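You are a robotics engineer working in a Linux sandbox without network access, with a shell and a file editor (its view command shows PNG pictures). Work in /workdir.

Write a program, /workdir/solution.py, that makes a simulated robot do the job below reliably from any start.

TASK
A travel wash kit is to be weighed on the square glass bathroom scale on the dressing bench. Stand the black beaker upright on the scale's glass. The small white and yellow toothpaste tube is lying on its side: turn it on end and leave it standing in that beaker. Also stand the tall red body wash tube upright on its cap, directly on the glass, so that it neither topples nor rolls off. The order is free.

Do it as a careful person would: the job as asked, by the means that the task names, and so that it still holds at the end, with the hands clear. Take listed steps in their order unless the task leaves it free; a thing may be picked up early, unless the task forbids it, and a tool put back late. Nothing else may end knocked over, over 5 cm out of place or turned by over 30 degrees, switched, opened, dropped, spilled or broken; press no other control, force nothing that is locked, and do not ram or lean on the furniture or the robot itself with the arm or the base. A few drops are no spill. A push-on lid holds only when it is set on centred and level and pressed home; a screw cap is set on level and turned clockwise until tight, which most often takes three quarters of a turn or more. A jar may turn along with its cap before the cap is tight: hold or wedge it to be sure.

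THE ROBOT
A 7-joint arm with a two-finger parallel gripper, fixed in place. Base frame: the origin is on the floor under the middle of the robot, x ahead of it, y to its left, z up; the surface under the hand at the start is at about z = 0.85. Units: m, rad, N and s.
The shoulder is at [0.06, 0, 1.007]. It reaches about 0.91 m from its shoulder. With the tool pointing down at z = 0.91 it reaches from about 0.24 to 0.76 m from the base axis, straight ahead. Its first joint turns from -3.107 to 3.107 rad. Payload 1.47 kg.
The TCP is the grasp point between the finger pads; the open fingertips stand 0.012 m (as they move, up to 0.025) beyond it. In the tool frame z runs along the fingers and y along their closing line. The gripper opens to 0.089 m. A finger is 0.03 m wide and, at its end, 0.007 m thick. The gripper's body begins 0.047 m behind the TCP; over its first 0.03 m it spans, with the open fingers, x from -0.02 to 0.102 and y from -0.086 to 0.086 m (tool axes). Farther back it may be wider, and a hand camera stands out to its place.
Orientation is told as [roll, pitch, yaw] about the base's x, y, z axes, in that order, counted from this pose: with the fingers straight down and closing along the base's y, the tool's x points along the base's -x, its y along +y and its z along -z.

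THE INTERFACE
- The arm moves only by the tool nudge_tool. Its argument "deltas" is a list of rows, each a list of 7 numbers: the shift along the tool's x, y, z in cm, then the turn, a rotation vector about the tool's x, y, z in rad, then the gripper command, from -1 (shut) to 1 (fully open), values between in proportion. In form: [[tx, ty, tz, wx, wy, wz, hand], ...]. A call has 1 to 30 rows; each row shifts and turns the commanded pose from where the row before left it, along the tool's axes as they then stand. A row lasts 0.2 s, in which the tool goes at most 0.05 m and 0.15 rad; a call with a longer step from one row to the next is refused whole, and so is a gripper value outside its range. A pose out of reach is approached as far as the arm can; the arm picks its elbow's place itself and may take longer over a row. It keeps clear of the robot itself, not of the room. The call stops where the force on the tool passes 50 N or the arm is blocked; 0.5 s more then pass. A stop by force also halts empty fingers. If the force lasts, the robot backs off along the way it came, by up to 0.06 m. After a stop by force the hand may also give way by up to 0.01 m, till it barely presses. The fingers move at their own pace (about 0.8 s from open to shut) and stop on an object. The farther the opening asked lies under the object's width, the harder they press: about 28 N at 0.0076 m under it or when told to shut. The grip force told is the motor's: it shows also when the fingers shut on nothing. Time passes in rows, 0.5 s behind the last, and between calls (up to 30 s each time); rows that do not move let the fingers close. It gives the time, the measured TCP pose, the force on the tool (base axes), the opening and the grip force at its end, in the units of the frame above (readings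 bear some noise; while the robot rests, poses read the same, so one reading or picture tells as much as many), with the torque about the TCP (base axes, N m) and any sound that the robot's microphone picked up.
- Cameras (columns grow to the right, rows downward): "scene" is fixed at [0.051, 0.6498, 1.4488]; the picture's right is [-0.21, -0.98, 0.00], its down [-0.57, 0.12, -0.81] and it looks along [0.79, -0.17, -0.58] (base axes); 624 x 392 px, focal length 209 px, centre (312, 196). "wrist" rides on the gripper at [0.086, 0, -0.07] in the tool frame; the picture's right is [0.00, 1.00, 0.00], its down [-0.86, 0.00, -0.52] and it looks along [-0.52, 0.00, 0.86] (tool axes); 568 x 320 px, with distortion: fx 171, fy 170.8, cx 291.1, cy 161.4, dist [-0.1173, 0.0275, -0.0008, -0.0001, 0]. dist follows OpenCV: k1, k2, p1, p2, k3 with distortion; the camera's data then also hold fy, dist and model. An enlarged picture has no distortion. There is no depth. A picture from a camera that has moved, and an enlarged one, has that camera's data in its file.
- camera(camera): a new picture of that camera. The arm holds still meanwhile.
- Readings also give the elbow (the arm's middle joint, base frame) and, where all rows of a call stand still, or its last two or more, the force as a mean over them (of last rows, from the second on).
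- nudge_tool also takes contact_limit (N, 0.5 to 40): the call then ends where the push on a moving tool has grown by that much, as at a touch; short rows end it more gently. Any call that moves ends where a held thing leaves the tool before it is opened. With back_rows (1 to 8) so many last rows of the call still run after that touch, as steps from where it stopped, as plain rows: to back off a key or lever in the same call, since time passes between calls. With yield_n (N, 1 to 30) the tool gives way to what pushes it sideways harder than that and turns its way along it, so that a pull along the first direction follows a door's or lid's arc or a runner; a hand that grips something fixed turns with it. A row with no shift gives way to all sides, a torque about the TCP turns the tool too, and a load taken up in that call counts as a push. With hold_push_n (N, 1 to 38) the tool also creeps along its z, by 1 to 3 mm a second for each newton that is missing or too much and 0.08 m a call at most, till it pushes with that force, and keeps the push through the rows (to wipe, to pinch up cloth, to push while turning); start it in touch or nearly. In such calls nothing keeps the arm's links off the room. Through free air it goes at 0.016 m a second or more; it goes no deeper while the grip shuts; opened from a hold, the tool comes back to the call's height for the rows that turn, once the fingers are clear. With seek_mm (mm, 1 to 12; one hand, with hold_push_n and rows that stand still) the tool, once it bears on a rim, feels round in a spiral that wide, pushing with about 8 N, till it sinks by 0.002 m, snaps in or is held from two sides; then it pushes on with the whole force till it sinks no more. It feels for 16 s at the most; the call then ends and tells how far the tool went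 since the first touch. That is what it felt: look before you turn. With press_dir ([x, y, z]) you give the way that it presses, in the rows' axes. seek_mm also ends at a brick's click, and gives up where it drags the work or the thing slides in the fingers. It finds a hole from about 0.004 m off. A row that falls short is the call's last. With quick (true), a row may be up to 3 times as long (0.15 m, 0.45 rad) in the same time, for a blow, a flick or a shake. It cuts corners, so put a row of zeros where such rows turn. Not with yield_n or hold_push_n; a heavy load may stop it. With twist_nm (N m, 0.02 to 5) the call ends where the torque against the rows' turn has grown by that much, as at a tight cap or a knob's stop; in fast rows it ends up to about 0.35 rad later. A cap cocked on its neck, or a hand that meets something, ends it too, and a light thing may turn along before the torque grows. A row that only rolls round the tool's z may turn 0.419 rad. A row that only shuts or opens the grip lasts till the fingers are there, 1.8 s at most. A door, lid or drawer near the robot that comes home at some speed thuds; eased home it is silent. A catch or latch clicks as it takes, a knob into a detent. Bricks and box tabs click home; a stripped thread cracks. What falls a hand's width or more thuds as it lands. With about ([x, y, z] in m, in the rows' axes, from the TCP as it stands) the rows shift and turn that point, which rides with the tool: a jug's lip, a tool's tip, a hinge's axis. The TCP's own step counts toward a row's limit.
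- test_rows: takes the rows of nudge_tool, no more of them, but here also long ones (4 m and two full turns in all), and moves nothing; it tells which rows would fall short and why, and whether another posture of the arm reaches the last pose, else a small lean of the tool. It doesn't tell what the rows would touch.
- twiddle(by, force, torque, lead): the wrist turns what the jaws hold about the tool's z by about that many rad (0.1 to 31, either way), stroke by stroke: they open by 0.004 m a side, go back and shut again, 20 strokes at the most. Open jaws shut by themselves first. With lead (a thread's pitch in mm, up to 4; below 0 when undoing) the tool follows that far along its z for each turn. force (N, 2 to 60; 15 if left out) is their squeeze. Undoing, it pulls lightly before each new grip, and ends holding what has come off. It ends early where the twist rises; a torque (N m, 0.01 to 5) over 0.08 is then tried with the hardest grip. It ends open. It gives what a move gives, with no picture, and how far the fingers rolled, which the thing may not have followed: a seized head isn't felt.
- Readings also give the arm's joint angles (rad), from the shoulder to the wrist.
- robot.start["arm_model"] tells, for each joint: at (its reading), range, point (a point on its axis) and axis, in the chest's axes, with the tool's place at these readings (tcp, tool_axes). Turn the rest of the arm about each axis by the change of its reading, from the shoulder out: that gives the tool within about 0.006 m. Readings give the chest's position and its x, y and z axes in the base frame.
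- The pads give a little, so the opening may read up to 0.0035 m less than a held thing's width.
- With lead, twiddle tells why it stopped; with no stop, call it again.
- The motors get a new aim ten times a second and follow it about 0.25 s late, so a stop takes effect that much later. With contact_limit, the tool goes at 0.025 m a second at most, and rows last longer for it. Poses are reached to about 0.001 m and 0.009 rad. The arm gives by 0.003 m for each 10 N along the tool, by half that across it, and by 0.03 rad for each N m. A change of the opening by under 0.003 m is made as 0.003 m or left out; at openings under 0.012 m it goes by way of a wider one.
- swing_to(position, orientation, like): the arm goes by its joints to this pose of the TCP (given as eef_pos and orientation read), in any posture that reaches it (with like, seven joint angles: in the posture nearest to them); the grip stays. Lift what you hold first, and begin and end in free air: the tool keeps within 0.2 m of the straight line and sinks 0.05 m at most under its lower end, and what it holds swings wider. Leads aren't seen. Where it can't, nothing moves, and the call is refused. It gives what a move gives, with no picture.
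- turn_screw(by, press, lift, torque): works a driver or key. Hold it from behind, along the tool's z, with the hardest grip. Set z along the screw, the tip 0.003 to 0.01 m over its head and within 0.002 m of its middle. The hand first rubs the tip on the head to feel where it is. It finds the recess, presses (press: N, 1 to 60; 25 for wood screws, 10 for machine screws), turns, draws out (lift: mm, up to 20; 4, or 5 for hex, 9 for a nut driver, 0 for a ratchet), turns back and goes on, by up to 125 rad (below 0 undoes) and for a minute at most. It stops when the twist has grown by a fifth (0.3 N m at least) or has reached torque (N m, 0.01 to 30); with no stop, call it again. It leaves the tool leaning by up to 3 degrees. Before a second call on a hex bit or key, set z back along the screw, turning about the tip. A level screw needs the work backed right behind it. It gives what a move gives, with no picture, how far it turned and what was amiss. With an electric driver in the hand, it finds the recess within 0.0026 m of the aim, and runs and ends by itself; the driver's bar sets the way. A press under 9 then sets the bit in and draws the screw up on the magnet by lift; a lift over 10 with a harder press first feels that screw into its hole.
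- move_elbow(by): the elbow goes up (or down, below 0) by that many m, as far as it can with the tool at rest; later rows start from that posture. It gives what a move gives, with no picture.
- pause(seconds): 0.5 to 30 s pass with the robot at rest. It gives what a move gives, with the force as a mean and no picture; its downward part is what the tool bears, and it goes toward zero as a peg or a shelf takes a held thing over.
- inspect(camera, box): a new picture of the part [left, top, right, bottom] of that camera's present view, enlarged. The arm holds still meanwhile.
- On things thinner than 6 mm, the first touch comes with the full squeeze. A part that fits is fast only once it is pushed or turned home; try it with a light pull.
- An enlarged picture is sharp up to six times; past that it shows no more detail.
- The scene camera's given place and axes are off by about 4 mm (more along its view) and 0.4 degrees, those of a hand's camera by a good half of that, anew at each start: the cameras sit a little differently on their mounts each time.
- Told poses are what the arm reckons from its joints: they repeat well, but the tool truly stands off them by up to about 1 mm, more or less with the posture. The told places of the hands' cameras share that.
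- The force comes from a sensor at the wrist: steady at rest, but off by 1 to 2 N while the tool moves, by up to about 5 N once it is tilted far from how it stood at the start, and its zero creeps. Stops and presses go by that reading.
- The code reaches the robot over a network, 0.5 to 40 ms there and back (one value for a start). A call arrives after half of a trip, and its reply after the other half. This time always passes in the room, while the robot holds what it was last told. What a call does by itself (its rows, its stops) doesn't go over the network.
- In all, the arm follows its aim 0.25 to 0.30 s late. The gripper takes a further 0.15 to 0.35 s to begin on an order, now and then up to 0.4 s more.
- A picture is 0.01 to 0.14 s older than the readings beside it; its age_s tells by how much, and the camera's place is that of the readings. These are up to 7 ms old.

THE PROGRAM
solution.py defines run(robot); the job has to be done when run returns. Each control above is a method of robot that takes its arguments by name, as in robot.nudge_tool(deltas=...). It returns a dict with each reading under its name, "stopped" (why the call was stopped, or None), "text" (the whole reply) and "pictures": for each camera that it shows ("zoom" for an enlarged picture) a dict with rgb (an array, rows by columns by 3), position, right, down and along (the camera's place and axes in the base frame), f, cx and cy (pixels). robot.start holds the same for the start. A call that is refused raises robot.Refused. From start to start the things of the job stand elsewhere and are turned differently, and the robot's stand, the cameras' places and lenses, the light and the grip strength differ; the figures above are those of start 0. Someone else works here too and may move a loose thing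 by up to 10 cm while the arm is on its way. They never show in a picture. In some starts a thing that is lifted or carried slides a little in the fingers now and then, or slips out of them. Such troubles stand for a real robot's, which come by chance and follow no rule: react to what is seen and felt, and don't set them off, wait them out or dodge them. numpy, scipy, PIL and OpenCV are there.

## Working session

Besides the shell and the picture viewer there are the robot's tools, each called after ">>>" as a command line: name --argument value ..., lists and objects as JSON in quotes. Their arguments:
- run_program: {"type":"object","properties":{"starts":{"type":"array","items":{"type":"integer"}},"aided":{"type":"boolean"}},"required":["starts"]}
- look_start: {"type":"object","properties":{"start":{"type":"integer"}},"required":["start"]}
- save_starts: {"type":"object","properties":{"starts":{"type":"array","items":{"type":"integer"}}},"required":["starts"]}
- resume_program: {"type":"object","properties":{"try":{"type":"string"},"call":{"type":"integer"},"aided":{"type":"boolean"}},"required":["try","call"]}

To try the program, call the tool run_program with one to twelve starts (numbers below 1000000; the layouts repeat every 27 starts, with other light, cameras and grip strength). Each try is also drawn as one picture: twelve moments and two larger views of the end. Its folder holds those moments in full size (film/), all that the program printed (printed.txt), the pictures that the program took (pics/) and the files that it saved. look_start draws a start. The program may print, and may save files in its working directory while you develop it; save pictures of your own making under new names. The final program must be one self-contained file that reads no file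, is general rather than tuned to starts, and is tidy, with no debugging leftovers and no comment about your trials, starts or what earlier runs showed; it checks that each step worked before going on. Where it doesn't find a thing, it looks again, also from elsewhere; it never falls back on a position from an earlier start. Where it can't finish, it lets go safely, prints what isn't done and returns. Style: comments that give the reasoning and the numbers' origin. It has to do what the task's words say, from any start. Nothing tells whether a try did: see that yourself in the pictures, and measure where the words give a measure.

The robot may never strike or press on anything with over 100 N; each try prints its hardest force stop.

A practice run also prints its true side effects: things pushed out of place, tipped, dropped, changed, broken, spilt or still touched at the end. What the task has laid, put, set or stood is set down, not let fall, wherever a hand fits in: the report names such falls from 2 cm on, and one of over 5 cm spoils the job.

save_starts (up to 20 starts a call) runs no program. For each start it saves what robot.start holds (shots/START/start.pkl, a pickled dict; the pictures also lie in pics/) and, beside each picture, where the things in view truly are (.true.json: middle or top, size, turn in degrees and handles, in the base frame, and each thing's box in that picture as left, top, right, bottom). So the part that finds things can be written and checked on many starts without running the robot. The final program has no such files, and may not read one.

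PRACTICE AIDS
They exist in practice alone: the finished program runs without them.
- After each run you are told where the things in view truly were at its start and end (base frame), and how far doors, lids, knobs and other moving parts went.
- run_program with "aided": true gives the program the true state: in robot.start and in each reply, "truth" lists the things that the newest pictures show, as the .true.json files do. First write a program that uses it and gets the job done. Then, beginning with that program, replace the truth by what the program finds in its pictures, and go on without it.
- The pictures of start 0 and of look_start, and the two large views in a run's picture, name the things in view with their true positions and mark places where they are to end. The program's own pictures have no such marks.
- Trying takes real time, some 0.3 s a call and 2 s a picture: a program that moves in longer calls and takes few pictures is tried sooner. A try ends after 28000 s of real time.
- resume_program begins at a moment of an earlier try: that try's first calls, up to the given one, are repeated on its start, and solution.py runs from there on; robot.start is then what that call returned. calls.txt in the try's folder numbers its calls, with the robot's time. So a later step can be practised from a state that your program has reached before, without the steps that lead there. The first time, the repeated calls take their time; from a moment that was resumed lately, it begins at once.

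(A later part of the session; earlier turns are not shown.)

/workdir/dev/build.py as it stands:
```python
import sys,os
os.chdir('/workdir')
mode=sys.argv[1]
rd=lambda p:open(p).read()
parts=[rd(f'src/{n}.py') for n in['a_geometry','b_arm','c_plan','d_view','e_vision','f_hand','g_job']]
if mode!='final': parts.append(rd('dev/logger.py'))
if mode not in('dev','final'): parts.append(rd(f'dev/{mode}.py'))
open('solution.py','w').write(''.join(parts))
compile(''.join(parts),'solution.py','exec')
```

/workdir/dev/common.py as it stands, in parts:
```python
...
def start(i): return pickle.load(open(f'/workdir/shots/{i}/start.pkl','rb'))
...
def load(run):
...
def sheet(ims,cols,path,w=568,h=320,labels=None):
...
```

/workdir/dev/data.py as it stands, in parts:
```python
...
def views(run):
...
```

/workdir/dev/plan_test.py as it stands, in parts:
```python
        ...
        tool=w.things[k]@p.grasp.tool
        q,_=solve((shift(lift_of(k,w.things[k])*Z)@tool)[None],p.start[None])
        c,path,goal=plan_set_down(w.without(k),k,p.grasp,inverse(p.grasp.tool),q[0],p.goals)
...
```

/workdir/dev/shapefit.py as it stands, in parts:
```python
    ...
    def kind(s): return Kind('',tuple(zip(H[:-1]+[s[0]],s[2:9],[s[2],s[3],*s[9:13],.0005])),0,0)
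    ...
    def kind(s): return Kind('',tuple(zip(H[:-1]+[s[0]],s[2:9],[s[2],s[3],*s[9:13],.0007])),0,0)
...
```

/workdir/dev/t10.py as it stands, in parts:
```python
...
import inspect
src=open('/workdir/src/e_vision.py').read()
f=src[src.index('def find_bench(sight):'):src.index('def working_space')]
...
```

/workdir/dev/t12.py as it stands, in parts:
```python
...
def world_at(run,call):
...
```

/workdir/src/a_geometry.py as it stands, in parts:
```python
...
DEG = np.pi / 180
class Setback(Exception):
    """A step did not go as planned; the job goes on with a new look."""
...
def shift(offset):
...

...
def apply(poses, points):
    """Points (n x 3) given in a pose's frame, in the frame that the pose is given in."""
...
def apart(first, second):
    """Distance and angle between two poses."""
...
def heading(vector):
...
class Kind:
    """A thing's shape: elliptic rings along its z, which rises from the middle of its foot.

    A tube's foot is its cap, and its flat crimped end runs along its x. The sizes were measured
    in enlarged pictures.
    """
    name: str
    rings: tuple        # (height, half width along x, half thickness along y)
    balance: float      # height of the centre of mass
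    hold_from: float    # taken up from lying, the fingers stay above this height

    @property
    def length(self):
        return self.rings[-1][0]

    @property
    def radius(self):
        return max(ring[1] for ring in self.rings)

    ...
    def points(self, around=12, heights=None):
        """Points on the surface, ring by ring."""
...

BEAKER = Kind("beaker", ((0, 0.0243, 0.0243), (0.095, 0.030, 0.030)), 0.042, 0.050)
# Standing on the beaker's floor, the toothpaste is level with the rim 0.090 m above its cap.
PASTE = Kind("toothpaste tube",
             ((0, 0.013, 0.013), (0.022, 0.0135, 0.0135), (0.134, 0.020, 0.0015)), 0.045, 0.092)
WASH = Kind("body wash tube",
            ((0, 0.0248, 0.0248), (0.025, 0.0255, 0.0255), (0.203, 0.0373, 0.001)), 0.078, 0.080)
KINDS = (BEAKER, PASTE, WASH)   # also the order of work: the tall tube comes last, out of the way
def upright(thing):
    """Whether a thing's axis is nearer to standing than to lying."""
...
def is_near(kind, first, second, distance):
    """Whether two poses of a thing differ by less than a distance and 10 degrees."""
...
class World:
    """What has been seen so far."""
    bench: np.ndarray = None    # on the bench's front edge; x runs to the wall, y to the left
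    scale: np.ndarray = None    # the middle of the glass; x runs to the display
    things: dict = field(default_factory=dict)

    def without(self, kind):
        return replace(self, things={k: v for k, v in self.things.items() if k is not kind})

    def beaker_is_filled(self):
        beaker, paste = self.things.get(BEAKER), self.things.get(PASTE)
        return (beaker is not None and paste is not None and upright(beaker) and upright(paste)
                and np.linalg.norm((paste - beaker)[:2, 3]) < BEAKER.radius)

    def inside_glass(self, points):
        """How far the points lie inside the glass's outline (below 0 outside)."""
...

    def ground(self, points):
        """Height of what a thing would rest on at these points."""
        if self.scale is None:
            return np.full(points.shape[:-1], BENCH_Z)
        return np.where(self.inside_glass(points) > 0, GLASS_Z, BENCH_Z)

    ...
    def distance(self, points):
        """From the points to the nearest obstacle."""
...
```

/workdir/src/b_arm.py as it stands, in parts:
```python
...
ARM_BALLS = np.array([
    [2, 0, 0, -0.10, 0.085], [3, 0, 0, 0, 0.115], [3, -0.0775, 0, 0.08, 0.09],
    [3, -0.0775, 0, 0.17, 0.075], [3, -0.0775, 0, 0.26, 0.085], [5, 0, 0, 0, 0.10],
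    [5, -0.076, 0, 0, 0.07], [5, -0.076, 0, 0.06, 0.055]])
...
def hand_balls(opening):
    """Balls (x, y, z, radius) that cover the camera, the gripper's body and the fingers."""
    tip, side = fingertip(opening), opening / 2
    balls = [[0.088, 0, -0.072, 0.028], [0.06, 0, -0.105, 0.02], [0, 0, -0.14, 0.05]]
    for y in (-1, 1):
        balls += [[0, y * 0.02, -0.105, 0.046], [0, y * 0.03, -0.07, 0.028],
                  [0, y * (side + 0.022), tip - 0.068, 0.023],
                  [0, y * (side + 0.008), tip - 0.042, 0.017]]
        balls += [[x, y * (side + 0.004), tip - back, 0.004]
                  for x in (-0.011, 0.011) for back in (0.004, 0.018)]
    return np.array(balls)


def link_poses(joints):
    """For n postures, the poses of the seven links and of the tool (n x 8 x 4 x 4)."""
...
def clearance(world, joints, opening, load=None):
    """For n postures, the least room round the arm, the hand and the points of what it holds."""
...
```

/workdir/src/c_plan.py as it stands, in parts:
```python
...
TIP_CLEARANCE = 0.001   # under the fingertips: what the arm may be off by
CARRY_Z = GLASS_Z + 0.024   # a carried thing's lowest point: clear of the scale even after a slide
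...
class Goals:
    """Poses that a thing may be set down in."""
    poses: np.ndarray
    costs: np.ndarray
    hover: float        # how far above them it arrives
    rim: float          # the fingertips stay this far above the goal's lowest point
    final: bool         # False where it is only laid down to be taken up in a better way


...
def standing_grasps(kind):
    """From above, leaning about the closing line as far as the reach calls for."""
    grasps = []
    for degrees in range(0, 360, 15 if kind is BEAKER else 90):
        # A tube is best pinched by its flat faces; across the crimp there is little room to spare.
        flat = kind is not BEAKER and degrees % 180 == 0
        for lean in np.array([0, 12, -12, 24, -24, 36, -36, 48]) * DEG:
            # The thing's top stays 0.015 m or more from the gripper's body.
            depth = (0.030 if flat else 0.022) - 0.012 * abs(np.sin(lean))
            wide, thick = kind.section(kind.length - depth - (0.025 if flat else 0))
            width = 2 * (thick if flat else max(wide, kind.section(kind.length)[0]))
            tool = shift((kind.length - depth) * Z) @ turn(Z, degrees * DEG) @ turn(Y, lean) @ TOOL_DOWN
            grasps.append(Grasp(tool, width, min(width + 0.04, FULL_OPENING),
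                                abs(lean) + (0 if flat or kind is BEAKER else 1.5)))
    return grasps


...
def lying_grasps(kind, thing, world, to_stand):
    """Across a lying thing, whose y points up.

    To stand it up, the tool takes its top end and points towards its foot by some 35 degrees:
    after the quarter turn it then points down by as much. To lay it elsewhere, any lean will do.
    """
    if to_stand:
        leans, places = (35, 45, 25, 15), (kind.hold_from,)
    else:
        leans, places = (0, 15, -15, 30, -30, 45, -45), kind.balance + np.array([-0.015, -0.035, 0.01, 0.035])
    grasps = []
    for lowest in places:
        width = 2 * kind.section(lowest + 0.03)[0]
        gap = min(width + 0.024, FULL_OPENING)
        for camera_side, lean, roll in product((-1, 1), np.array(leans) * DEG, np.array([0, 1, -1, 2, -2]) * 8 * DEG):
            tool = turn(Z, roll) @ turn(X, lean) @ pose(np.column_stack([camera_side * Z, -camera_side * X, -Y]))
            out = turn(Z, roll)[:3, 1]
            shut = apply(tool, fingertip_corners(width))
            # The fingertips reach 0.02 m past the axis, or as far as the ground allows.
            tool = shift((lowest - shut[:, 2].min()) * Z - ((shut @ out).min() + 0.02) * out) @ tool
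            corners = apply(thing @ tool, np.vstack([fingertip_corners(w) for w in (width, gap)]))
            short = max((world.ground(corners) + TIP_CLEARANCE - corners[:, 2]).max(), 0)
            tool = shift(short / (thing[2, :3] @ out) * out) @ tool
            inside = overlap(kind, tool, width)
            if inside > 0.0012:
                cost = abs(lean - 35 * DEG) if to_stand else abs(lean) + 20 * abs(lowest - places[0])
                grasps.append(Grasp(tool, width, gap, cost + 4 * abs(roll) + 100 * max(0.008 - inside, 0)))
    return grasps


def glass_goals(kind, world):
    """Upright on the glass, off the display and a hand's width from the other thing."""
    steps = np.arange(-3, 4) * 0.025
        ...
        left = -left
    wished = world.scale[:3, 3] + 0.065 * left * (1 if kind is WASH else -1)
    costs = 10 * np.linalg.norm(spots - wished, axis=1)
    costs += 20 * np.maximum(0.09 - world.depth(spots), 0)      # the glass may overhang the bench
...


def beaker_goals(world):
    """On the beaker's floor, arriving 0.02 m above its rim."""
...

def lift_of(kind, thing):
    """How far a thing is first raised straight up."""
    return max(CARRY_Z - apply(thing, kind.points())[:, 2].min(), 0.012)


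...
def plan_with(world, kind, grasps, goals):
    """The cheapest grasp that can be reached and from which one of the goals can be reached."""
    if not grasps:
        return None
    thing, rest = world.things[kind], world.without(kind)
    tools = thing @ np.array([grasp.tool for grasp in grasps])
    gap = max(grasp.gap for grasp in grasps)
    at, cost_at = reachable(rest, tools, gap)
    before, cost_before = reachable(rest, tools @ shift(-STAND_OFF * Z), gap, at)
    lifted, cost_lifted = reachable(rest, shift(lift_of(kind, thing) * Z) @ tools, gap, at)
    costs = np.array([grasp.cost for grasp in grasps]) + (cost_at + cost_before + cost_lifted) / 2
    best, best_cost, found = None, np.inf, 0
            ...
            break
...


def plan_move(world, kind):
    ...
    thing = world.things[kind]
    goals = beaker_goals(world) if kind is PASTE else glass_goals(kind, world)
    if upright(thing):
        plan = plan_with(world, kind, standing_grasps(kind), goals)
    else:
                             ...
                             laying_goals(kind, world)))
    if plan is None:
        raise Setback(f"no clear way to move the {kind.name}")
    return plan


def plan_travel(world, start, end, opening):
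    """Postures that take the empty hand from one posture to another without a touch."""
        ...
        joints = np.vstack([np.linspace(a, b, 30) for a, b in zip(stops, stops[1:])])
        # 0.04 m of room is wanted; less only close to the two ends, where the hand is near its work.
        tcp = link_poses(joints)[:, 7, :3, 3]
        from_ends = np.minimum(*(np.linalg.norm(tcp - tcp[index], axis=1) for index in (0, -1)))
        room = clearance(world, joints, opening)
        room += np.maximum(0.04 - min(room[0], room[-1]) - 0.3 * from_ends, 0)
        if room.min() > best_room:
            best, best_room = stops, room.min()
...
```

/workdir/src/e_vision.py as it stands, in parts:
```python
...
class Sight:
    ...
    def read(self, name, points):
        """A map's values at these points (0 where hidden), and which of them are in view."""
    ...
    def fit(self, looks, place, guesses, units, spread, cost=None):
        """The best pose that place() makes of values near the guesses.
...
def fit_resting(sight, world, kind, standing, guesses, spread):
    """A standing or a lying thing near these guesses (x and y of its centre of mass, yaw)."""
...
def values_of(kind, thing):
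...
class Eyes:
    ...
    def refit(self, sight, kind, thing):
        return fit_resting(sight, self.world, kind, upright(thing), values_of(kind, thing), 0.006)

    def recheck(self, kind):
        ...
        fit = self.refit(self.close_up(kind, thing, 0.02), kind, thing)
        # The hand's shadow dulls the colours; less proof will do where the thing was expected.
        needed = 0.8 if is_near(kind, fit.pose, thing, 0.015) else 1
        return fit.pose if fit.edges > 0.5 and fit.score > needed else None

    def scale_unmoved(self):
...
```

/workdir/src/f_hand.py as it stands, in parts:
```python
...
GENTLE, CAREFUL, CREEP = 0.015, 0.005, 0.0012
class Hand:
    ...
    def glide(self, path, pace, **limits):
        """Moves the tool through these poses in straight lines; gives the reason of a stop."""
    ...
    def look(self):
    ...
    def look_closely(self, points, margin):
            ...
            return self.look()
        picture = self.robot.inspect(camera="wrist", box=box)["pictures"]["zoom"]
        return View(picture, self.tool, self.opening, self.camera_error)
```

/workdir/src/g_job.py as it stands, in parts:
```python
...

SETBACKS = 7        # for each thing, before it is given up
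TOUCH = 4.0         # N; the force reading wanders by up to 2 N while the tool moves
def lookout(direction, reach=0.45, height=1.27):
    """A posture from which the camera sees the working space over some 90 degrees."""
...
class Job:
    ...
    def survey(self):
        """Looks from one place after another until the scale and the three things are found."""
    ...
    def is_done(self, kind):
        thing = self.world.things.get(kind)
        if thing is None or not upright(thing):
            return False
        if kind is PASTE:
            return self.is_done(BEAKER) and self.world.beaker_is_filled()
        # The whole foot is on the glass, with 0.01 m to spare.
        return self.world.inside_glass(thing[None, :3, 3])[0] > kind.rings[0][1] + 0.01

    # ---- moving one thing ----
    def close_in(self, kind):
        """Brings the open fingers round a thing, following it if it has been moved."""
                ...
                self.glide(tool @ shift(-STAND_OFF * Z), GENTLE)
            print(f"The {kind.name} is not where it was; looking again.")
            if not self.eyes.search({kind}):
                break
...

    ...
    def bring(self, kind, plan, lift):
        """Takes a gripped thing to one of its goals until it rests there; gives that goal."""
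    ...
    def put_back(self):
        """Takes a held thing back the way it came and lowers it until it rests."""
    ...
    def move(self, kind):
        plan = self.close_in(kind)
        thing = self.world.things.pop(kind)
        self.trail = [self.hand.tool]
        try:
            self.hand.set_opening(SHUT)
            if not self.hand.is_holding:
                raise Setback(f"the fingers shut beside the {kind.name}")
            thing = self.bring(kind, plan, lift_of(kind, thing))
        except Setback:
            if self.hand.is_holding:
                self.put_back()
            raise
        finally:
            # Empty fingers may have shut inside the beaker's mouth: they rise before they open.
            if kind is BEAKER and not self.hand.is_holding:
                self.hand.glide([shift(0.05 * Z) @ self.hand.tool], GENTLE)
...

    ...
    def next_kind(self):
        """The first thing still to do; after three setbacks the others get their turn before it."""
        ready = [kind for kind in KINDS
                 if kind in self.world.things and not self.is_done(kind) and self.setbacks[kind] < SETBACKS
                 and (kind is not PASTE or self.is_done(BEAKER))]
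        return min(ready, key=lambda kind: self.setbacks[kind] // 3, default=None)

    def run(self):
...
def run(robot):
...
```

```bash
cd /workdir/dev && cat > /tmp/a.py <<'EOF'
import sys;sys.path.insert(0,'/workdir/dev')
from data import *
from t12 import world_at
w=world_at('start76',274);log=load('start76')
print({k.name:v[:3,3] for k,v in w.things.items()},w.scale[:3,3],heading(w.scale[:3,0])/DEG)
d=log[275][3];q=np.array(d['joint angles'])[None];print(d['text'][:420])
rest=w.without(PASTE);L=link_poses(q);hb=hand_balls(.0627)
print(L[0,7]);c=apply(L[0,7],hb[:,:3]);print((rest.distance(c)-hb[:,3]).round(3));print(c[:3])
arm=np.concatenate([apply(L[:, int(b[0])], b[None, 1:4]) for b in ARM_BALLS], 1)[0];print(rest.distance(arm)-ARM_BALLS[:,4])
print(log[276][3]['truth'].keys())
ims=[v.rgb for v in views('start76') if 268<=v.i<=280]
import glob;ims+= [cv2.imread(f)[:,:,::-1] for f in sorted(glob.glob('/workdir/runs/010_start76/film/*'))[-2:]]
sheet(ims[:6]+ims[-2:],3,'/workdir/v/a.png')
EOF
python /tmp/a.py; ls /workdir/runs/010_start76/film
```

```text
{'beaker': array([0.614, 0.019, 0.85 ]), 'toothpaste tube': array([ 0.778, -0.132,  0.866]), 'body wash tube': array([0.359, 0.39 , 0.85 ])} [0.49  0.209 0.875] 135.38867193995446
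t: 377.8
eef_pos: [0.6968, -0.0494, 0.8881]
orientation: [0.0, 0.361, 2.347]
wrist_force: [0.4, 0.5, 1.6]
moment: [0.03, 0.13, -0.05]
opening: 0.0627
finger_force: 0.1
joint angles: [0.024, 0.476, -0.045, 1.723, -0.358, 0.714, 1.026]
elbow: [0.241, 0.002, 1.2431]
joints allow a turn about the tool's z of: [2.793, -4.363]
chest position: [-0.0001, 0.0, 1.007]
chest axes: [[1.0, 0.0, 0.0], [0.0, 1.0, 0.0], [0.0, 0.0, 1
[[ 0.656 -0.713  0.247  0.697]
 [-0.667 -0.701 -0.253 -0.049]
 [ 0.354  0.001 -0.935  0.888]
 [ 0.     0.     0.     1.   ]]
[0.108 0.095 0.029 0.016 0.034 0.058 0.041 0.015 0.028 0.023 0.036 0.011 0.027 0.047 0.041 0.015 0.028 0.023 0.036]
[[ 0.737 -0.09   0.986]
 [ 0.71  -0.063  1.007]
 [ 0.662 -0.014  1.019]]
[0.244 0.278 0.301 0.232 0.142 0.062 0.104 0.063]
dict_keys(['beaker', 'bathroom scale', 'toothpaste tube', 'body wash tube', 'toothpaste flip cap', 'press-on nail', 'press-on nail stand', 'soother', 'gel brush', 'nail gel pot', 'comb', 'nail gel pot lid'])
00_0s.png
01_24s.png
02_42s.png
03_68s.png
04_90s.png
05_117s.png
06_140s.png
07_176s.png
08_223s.png
09_279s.png
10_329s.png
11_402s.png
```

View /workdir/v/a.png

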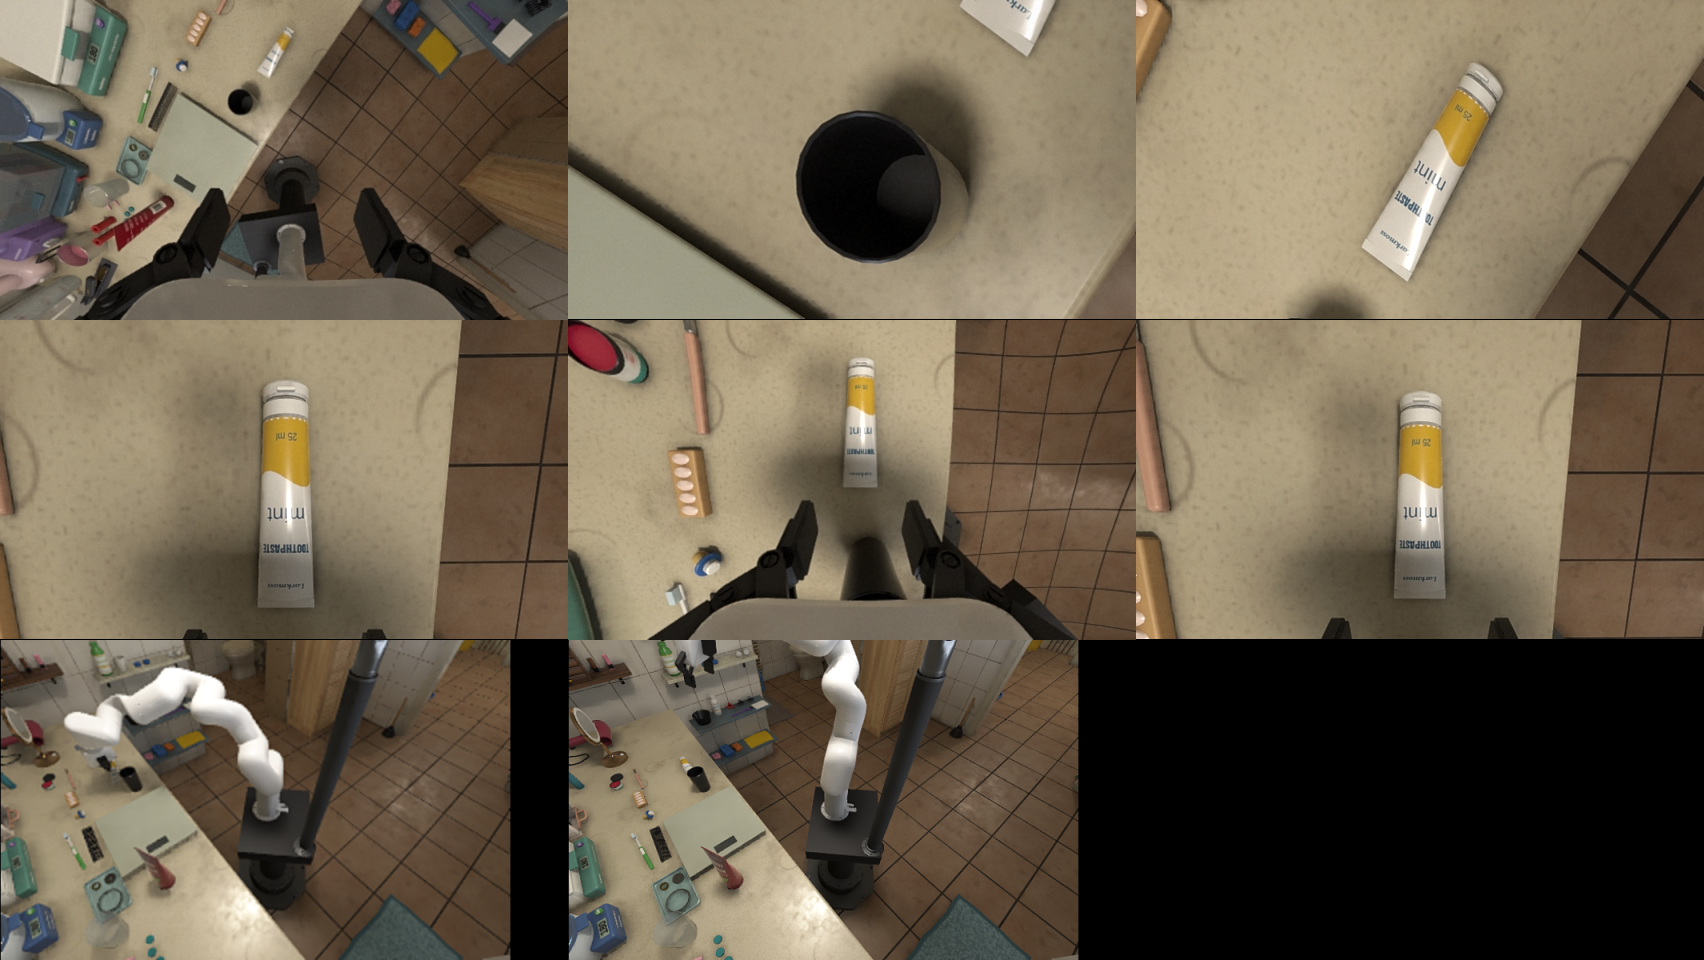

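```bash
cd /workdir && python - <<'EOF'
def sub(path,old,new):
    s=open(path).read();assert s.count(old)==1,(path,old,s.count(old));open(path,'w').write(s.replace(old,new))
G='src/a_geometry.py';A='src/b_arm.py';V='src/e_vision.py';J='src/g_job.py';H='src/f_hand.py';P='src/c_plan.py'
sub(A,'''    balls = [[0.088, 0, -0.072, 0.028], [0.06, 0, -0.105, 0.02], [0, 0, -0.14, 0.05]]
    for y in (-1, 1):
        balls += [[0, y * 0.02, -0.105, 0.046], [0, y * 0.03, -0.07, 0.028],
''','''    balls = [[0.088, 0, -0.072, 0.028], [0.06, 0, -0.105, 0.02],
             [0, 0, -0.105, 0.066], [0, 0, -0.15, 0.055]]
    for y in (-1, 1):
        balls += [[0, y * 0.03, -0.07, 0.028],
''')
sub(G,'''    hold_from: float    # taken up from lying, the fingers stay above this height
''','''    hold_from: float    # the fingers stay above this height, to have room when it is stood down
''')
sub(G,'0.042, 0.050)','0.042, 0.046)')
sub(G,'''    things: dict = field(default_factory=dict)
''','''    things: dict = field(default_factory=dict)
    failed: list = field(default_factory=list)  # the tool's poses at which a grasp has failed
''')
sub(G,'''    def ground(self, points):''','''    def stands_on_glass(self, kind):
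        """Whether a thing is upright with its whole foot on the glass and 0.01 m to spare."""
        thing = self.things.get(kind)
        return (thing is not None and upright(thing)
                and self.inside_glass(thing[None, :3, 3])[0] > kind.rings[0][1] + 0.01)

    def ground(self, points):''')
sub(J,'''        thing = self.world.things.get(kind)
        if thing is None or not upright(thing):
            return False
        if kind is PASTE:
            return self.is_done(BEAKER) and self.world.beaker_is_filled()
        # The whole foot is on the glass, with 0.01 m to spare.
        return self.world.inside_glass(thing[None, :3, 3])[0] > kind.rings[0][1] + 0.01
''','''        if kind is PASTE:
            return self.is_done(BEAKER) and self.world.beaker_is_filled()
        return self.world.stands_on_glass(kind)
''')
sub(P,'''            depth = (0.030 if flat else 0.022) - 0.012 * abs(np.sin(lean))
''','''            depth = (min(0.030 if flat else 0.022, kind.length - kind.hold_from - 0.025)
                     - 0.012 * abs(np.sin(lean)))
''')
sub(P,'''            # The fingertips reach 0.02 m past the axis, or as far as the ground allows.
''','''            # The fingertips reach 0.02 m past the axis, or just to the ground: the toothpaste's end
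            # is only 3 mm above it, and the arm's error of 1 mm presses with no more than 3 N.
''')
sub(P,'(world.ground(corners) + TIP_CLEARANCE - corners[:, 2])','(world.ground(corners) - corners[:, 2])')
sub(P,'''    if not grasps:
        return None
    thing, rest = world.things[kind], world.without(kind)
''','''    thing, rest = world.things[kind], world.without(kind)
    grasps = [grasp for grasp in grasps
              if not any((np.array(apart(thing @ grasp.tool, tool)) < (0.015, 13 * DEG)).all()
                         for tool in world.failed)]
    if not grasps:
        return None
''')
sub(P,'''    goals = beaker_goals(world) if kind is PASTE else glass_goals(kind, world)
    if upright(thing):
''','''    if kind is not PASTE:
        goals = glass_goals(kind, world)
    elif world.stands_on_glass(BEAKER):
        goals = beaker_goals(world)
    else:   # out of a beaker that has to be moved
        goals = replace(glass_goals(kind, world), final=False)
    if upright(thing):
''')
sub(P,'''    if plan is None:
        raise Setback(''','''    if plan is None:
        world.failed.clear()    # with nothing else left, those grasps get another try
        raise Setback(''')
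sub(P,'''def lift_of(kind, thing):
    """How far a thing is first raised straight up."""
    return max(CARRY_Z - apply(thing, kind.points())[:, 2].min(), 0.012)
''','''def lift_of(world, kind):
    """How far a thing is first raised straight up."""
    if kind is PASTE and world.beaker_is_filled():
        return BEAKER.length + 0.015
    return max(CARRY_Z - apply(world.things[kind], kind.points())[:, 2].min(), 0.012)
''')
sub(P,'lift_of(kind, thing) * Z','lift_of(world, kind) * Z')
sub(P,'''    final: bool         # False where it is only laid down to be taken up in a better way''','''    final: bool         # False where it is only put down to be taken up again''')
sub(P,'''    wished = world.scale[:3, 3] + 0.065 * left * (1 if kind is WASH else -1)
''','''    wished = world.scale[:3, 3] + 0.065 * left * (-1 if kind is BEAKER else 1)
''')
sub(J,'''        thing = self.world.things.pop(kind)
        self.trail = [self.hand.tool]
''','''        lift = lift_of(self.world, kind)
        thing = self.world.things.pop(kind)
        self.trail = [self.hand.tool]
''')
sub(J,'''                raise Setback(f"the fingers shut beside the {kind.name}")
            thing = self.bring(kind, plan, lift_of(kind, thing))
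''','''                raise Setback(f"the fingers shut beside the {kind.name}")
            thing = self.bring(kind, plan, lift)
''')
sub(J,'''        except Setback:
            if self.hand.is_holding:
                self.put_back()
            raise
''','''        except Setback:
            if self.hand.is_holding or len(self.trail) == 1:    # not a slip on the way
                self.world.failed.append(self.trail[0])
            if self.hand.is_holding:
                self.put_back()
            raise
''')
sub(J,'''                    return plan
                self.glide(''','''                    return plan
                self.world.failed.append(tool)
                self.glide(''')
sub(J,'''            print(f"The {kind.name} is not where it was; looking again.")
''','''            else:
                self.world.failed.append(self.world.things[kind] @ plan.grasp.tool)
            print(f"The {kind.name} is not as expected; looking again.")
''')
sub(J,'SETBACKS = 7        #','SETBACKS = 12       #')
sub(J,'''        ready = [kind for kind in KINDS
                 if kind in self.world.things and not self.is_done(kind) and self.setbacks[kind] < SETBACKS
                 and (kind is not PASTE or self.is_done(BEAKER))]
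''','''        ready = [kind for kind in KINDS if kind in self.world.things and not self.is_done(kind)
                 and self.setbacks[kind] < SETBACKS]
        if not self.is_done(BEAKER):
            # The toothpaste waits for the beaker; if it is in there already, it comes out first.
            waiting = BEAKER if self.world.beaker_is_filled() else PASTE
            ready = [kind for kind in ready if kind is not waiting]
''')
sub(V,'''        return fit_resting(sight, self.world, kind, upright(thing), values_of(kind, thing), 0.006)
''','''        """The better of a narrow and a wide fit: the wide one can stray onto a tube's print."""
        return max((fit_resting(sight, self.world, kind, upright(thing), values_of(kind, thing), spread)
                    for spread in (0.002, 0.007)), key=lambda fit: fit.score)
''')
sub(V,'''        # The hand's shadow dulls the colours; less proof will do where the thing was expected.
        needed = 0.8 if is_near(kind, fit.pose, thing, 0.015) else 1
        return fit.pose if fit.edges > 0.5 and fit.score > needed else None
''','''        # The hand's shadow dulls colours, and a rim seen edge-on shows few edges, so less proof
        # will do where the thing was expected.
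        edges, score = (0.37, 0.8) if is_near(kind, fit.pose, thing, 0.01) else (0.5, 1)
        return fit.pose if fit.edges > edges and fit.score > score else None
''')
sub(H,'''        picture = self.robot.inspect(camera="wrist", box=box)["pictures"]["zoom"]
''','''        try:
            picture = self.robot.inspect(camera="wrist", box=box)["pictures"]["zoom"]
        except self.robot.Refused:
            return self.look()
''')
s=open('dev/plan_test.py').read().replace('lift_of(k,w.things[k])','lift_of(w,k)');open('dev/plan_test.py','w').write(s)
EOF
python dev/build.py dev && cd dev && (python plan_test.py $(seq 0 13) > /tmp/p1 & python plan_test.py $(seq 14 26) > /tmp/p2; wait; cat /tmp/p1 /tmp/p2)
```

```text
0 | beak lean 0 g0.0 s0.0 c0.2 | toot lean 21 g0.9 s0.1 c0.6 ov2.7 | body lean 0 g0.0 s0.0 c0.9 1s
1 | beak lean 0 g0.0 s0.0 c0.3 | toot lean 41 g0.6 s0.1 c0.6 ov2.5 | body lean 0 g0.0 s0.0 c0.8 1s
2 | beak lean 0 g0.0 s0.0 c0.3 | toot lean 41 g0.6 s0.1 c0.6 ov2.5 | body lean 0 g0.0 s0.0 c0.9 1s
3 | beak lean 0 g0.0 s0.0 c0.2 | toot lean 21 g0.9 s0.2 c0.6 ov2.7 | body lean 0 g0.0 s0.0 c0.8 1s
4 | beak lean 0 g0.0 s0.0 c0.3 | toot RELAY lean 24 g0.5 s0.1 c1.6 ov9.1 | toot lean 41 g0.6 s0.1 c0.6 ov2.5 | body lean 0 g0.0 s0.0 c0.8 2s
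5 | beak lean 0 g0.0 s0.1 c0.3 | toot RELAY lean 6 g0.0 s0.0 c0.7 ov9.7 | toot lean 41 g0.6 s0.2 c0.6 ov2.5 | body lean 0 g0.0 s0.0 c0.8 2s
6 | beak lean 0 g0.0 s0.0 c0.3 | toot RELAY lean 6 g0.0 s0.1 c0.7 ov9.7 | toot lean 41 g0.6 s0.3 c0.6 ov2.5 | body lean 0 g0.0 s0.0 c0.8 2s
7 | beak lean 0 g0.0 s0.0 c0.2 | toot lean 41 g0.6 s0.2 c0.6 ov2.5 | body lean 0 g0.0 s0.0 c0.8 1s
8 | beak lean 0 g0.0 s0.0 c0.2 | toot lean 21 g0.9 s0.1 c0.6 ov2.7 | body lean 24 g0.4 s0.0 c0.4 1s
9 | beak lean 0 g0.0 s0.0 c0.2 | toot lean 21 g0.9 s0.2 c0.6 ov2.7 | body lean 0 g0.0 s0.0 c0.9 1s
10 | beak lean 12 g0.2 s0.1 c0.4 | toot RELAY lean 24 g0.5 s0.6 c2.0 ov9.1 | toot lean 41 g0.6 s0.1 c0.6 ov2.5 | body lean 0 g0.0 s0.0 c0.3 2s
11 | beak lean 12 g0.2 s0.1 c0.5 | toot RELAY lean 9 g0.3 s0.0 c1.0 ov10.2 | toot lean 41 g0.6 s0.1 c0.6 ov2.5 | body lean 0 g0.0 s0.0 c0.9 2s
12 | beak lean 0 g0.0 s0.1 c0.6 | toot lean 41 g0.6 s0.1 c0.6 ov2.5 | body lean 0 g0.0 s0.0 c0.8 1s
13 | beak lean 0 g0.0 s0.0 c0.5 | toot lean 21 g0.9 s0.3 c0.5 ov2.7 | body lean 0 g0.0 s0.1 c0.4 1s
14 | beak lean 24 g0.4 s0.1 c0.6 | toot RELAY lean 6 g0.0 s0.2 c0.7 ov9.7 | toot lean 21 g0.9 s0.2 c0.6 ov2.7 | body lean 0 g0.0 s0.0 c0.9 2s
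15 | beak lean 12 g0.2 s0.1 c0.4 | toot lean 21 g0.9 s0.2 c0.6 ov2.7 | body lean 12 g0.2 s0.0 c0.9 1s
16 | beak lean 0 g0.0 s0.0 c0.3 | toot lean 31 g0.7 s0.1 c0.6 ov2.8 | body lean 0 g0.0 s0.0 c0.9 2s
17 | beak lean 24 g0.4 s0.1 c0.9 | toot lean 21 g0.9 s0.3 c0.6 ov2.7 | body lean 0 g0.0 s0.0 c0.8 1s
18 | beak lean 0 g0.0 s0.0 c0.2 | toot lean 21 g0.9 s0.1 c0.6 ov2.7 | body lean 0 g0.0 s0.0 c0.1 1s
19 | beak lean 0 g0.0 s0.0 c0.3 | toot RELAY lean 9 g0.3 s0.4 c1.1 ov10.2 | toot lean 41 g0.6 s0.2 c0.6 ov2.5 | body lean 0 g0.0 s0.0 c0.8 2s
20 | beak lean 36 g0.6 s0.4 c0.9 | toot lean 21 g0.9 s0.2 c0.6 ov2.7 | body lean 0 g0.0 s0.0 c0.9 1s
21 | beak lean 0 g0.0 s0.0 c0.3 | toot RELAY lean 9 g0.3 s0.0 c0.6 ov10.2 | toot lean 41 g0.6 s0.4 c0.6 ov2.5 | body lean 0 g0.0 s0.0 c0.9 2s
22 | beak lean 0 g0.0 s0.0 c0.2 | toot lean 41 g0.6 s0.2 c0.6 ov2.5 | body lean 0 g0.0 s0.0 c0.8 2s
23 | beak lean 0 g0.0 s0.1 c0.3 | toot RELAY lean 6 g0.0 s0.0 c1.1 ov9.7 | toot lean 41 g0.6 s0.4 c0.7 ov2.5 | body lean 12 g0.2 s0.0 c0.9 2s
24 | beak lean 12 g0.2 s0.0 c0.7 | toot lean 21 g0.9 s0.0 c1.0 ov2.7 | body lean 12 g0.2 s0.1 c0.9 1s
25 | beak lean 12 g0.2 s0.0 c0.3 | toot RELAY lean 25 g1.2 s0.1 c2.1 ov6.7 | toot lean 31 g0.7 s0.1 c0.6 ov2.8 | body lean 0 g0.0 s0.0 c0.9 3s
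26 | beak lean 0 g0.0 s0.0 c0.2 | toot lean 21 g0.9 s1.1 c0.8 ov2.7 | body lean 0 g0.0 s0.0 c0.9 2s
```

```bash
cd /workdir/dev && for f in ../runs/009_start68; do python - <<'EOF'
import pickle,numpy as np
log=pickle.load(open('/workdir/runs/009_start68/log.pkl','rb'))
for i,(n,t,kw,d) in enumerate(log[:24]):
    if 'eef_pos' in d and n!='nudge_tool': print(i,n,np.round(d['eef_pos'],3),np.round(d['joint angles'],2))
EOF
done; python - <<'EOF'
import sys;sys.path.insert(0,'/workdir/dev')
from data import *
exec(open('/workdir/src/g_job.py').read())
for i in range(27):
    q=np.array(start(i)['joint angles']);w=World();r=''
    for d in(0.4,1.0,-0.2):
        try: r+=' %d'%len(plan_travel(w,q,lookout(d),.089))
        except Setback: r+=' X'
    print(i,q.round(2),np.round(start(i)['eef_pos'],2),'room %.3f'%clearance(w,q[None],.089)[0],r)
EOF
```

```text
0 start [ 0.367 -0.107  1.157] [-1.47 -0.7   0.67  1.91  0.42  1.8   2.32]
1 swing_to [ 0.408 -0.102  1.247] [-0.81 -0.41  0.32  1.64  0.2   1.72  1.17]
2 swing_to [ 0.501 -0.09   1.27 ] [-0.22 -0.13  0.02  1.38  0.    1.64 -0.  ]
8 swing_to [0.465 0.195 1.27 ] [ 0.41 -0.13  0.03  1.37  0.01  1.64 -0.  ]
11 swing_to [0.659 0.089 1.154] [ 0.12  0.2   0.01  1.36  0.06  1.24 -0.12]
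12 swing_to [ 0.762 -0.121  1.002] [-0.18  0.54 -0.01  1.35  0.11  0.84 -0.25]
0 [ 0.92 -0.25  0.    1.41  0.    1.98 -2.22] [0.26 0.27 1.26] room 0.026  2 2 2
1 [ 1.61 -0.53 -0.88  1.45 -0.45  2.01 -2.53] [0.42 0.06 1.24] room 0.005  2 2 2
2 [-1.69 -0.74  0.77  1.42  0.62  2.21  2.47] [0.39 0.01 1.26] room -0.019  2 X 2
3 [ 0.79 -0.07  0.01  1.39  0.    1.82 -2.34] [0.35 0.3  1.22] room 0.031  2 2 2
4 [-0.57 -0.32 -0.17  1.77 -0.05  1.68  2.41] [ 0.32 -0.26  1.17] room 0.022  2 2 2
5 [ 1.29 -0.41 -0.65  1.47 -0.27  1.99 -2.57] [0.38 0.09 1.25] room 0.016  2 2 2
6 [-0.61 -0.32  0.13  1.58  0.04  1.88  2.67] [ 0.37 -0.14  1.23] room 0.022  2 2 2
7 [ 0.7  -0.02  0.    1.51  0.    1.65 -2.44] [0.41 0.3  1.16] room 0.032  2 2 2
8 [ 1.45 -0.5  -0.72  1.5  -0.36  2.   -2.5 ] [0.38 0.08 1.25] room 0.008  2 2 2
9 [ 1.13 -0.11  0.02  1.51  0.    1.75 -1.99] [0.23 0.38 1.19] room 0.031  2 2 2
10 [ 0.41  0.08  0.18  1.36 -0.02  1.7  -2.56] [0.47 0.26 1.17] room 0.031  2 2 2
11 [-1.7  -0.74  0.77  1.42  0.62  2.2   2.46] [0.39 0.   1.25] room -0.019  2 X 2
12 [-1.56  0.01 -0.04  1.41  0.    1.72  1.54] [ 0.05 -0.46  1.18] room 0.032  2 2 2
13 [ 1.41 -0.66 -0.79  1.75 -0.48  1.86 -2.55] [0.41 0.03 1.18] room -0.009  2 X 2
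14 [ 1.06 -0.61 -0.34  1.77 -0.21  1.95 -2.44] [0.3  0.1  1.23] room -0.003  2 2 2
15 [ 0.94 -0.13  0.01  1.57  0.    1.7  -2.19] [0.3  0.34 1.18] room 0.030  2 2 2
16 [ 1.3  -0.68 -0.5   1.63 -0.36  2.1  -2.44] [0.32 0.05 1.25] room -0.011  2 2 2
17 [ 0.34  0.06  0.22  1.41 -0.01  1.67 -2.59] [0.47 0.25 1.16] room 0.032  2 2 2
18 [ 1.12  0.   -0.04  1.25  0.    1.89 -2.05] [0.26 0.38 1.23] room 0.032  2 2 2
19 [ 1.25 -0.69 -0.44  1.8  -0.29  1.96 -2.35] [0.31 0.1  1.22] room -0.012  2 2 2
20 [ 0.96 -0.63 -0.23  1.92 -0.14  1.84 -2.4 ] [0.29 0.14 1.19] room -0.005  2 2 2
21 [-0.61 -0.36 -0.06  1.72 -0.02  1.78  2.47] [ 0.32 -0.22  1.2 ] room 0.019  6 6 2
22 [ 0.86 -0.08  0.04  1.42  0.    1.79 -2.24] [0.32 0.33 1.21] room 0.031  2 2 2
23 [ 1.06 -0.28  0.01  1.74  0.    1.68 -2.08] [0.24 0.33 1.17] room 0.024  2 2 2
24 [-1.73 -0.93  0.74  1.73  0.67  2.08  2.28] [ 0.39 -0.03  1.19] room -0.046  2 X 2
25 [-0.64 -0.41 -0.04  1.75 -0.02  1.79  2.46] [ 0.31 -0.21  1.2 ] room 0.016  6 6 2
26 [-0.64 -0.19  0.01  1.46  0.    1.87  2.51] [ 0.36 -0.22  1.23] room 0.029  2 2 2
```

```bash
cd /workdir && python - <<'EOF'
def sub(path,old,new):
    s=open(path).read();assert s.count(old)==1,(path,old,s.count(old));open(path,'w').write(s.replace(old,new))
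P='src/c_plan.py'
sub(P,'''        # 0.04 m of room is wanted; less only close to the two ends, where the hand is near its work.
''','''        # 0.04 m of room is wanted. Less will do close to the two ends, where the hand is near its
        # work, and for as long as the arm only gains room after it sets out.
''')
sub(P,'''        room += np.maximum(0.04 - min(room[0], room[-1]) - 0.3 * from_ends, 0)
''','''        gaining = np.logical_and.accumulate(room > np.maximum.accumulate(room) - 0.002)
        room += np.maximum(0.04 - np.clip(min(room[0], room[-1]), 0, None) - 0.3 * from_ends, 0)
        room[gaining] = np.maximum(room[gaining], 0.04)
''')
EOF
cd dev; python - <<'EOF'
import sys;sys.path.insert(0,'/workdir/dev')
from data import *
exec(open('/workdir/src/g_job.py').read())
Q=[np.array(start(i)['joint angles']) for i in range(27)]
Q+=[np.array(pickle.load(open(r+'/log.pkl','rb'))[0][3]['joint angles']) for r in sorted(glob.glob('/workdir/runs/00[789]*'))]
for q in Q:
    w=World();r=''
    for d in(0.4,1.0,-0.2):
        try: r+=' %d'%len(plan_travel(w,q,lookout(d),.089))
        except Setback: r+=' X'
    if r!=' 2 2 2': print(q.round(2),'room %.3f'%clearance(w,q[None],.089)[0],r)
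print(len(Q),np.array([link_poses(q[None])[0,7,2,3] for q in Q]).min())
EOF
```

```text
[-1.69 -0.74  0.77  1.42  0.62  2.21  2.47] room -0.019  6 6 2
[-1.7  -0.74  0.77  1.42  0.62  2.2   2.46] room -0.019  6 6 2
[-1.73 -0.93  0.74  1.73  0.67  2.08  2.28] room -0.046  6 6 2
[-1.75 -0.68  0.78  1.48  0.54  2.12  2.35] room -0.011  2 6 2
[-1.51 -0.8   0.75  1.73  0.56  1.99  2.46] room -0.026  6 6 2
[-1.51 -1.    0.56  1.94  0.54  2.06  2.23] room -0.057  6 6 6
[-1.59 -0.91  0.75  1.76  0.65  2.04  2.4 ] room -0.042  6 6 6
[-1.8  -0.84  0.76  1.74  0.6   2.    2.18] room -0.033  6 6 2
[-1.47 -0.7   0.67  1.91  0.42  1.8   2.32] room -0.013  6 6 2
55 1.1564709527198307
```

```bash
cd /workdir && cat > dev/topple.py <<'EOF'

def _special(robot):
    job=Job(robot);job.survey();w=job.world
    if robot.start['eef_pos'][1]>0.2:
        print('filled test')
        real=World.stands_on_glass;World.stands_on_glass=lambda s,k:k is BEAKER
        for _ in range(3):
            try: job.move(PASTE)
            except Setback as e: print('prep',e)
            job.survey()
            if w.beaker_is_filled(): break
        World.stands_on_glass=real;print('filled',w.beaker_is_filled())
    else:
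        print('topple test')
        job.close_in(WASH);t=job.hand.tool;d=t[:3,1]*(1,1,0)
        if d@w.bench[:3,0]<0: d=-d
        job.hand.glide([shift(.11*d)@t,shift(.11*d+.1*Z)@t],GENTLE)
    job.run()
EOF
python dev/build.py topple
```

```text
(no output)
```

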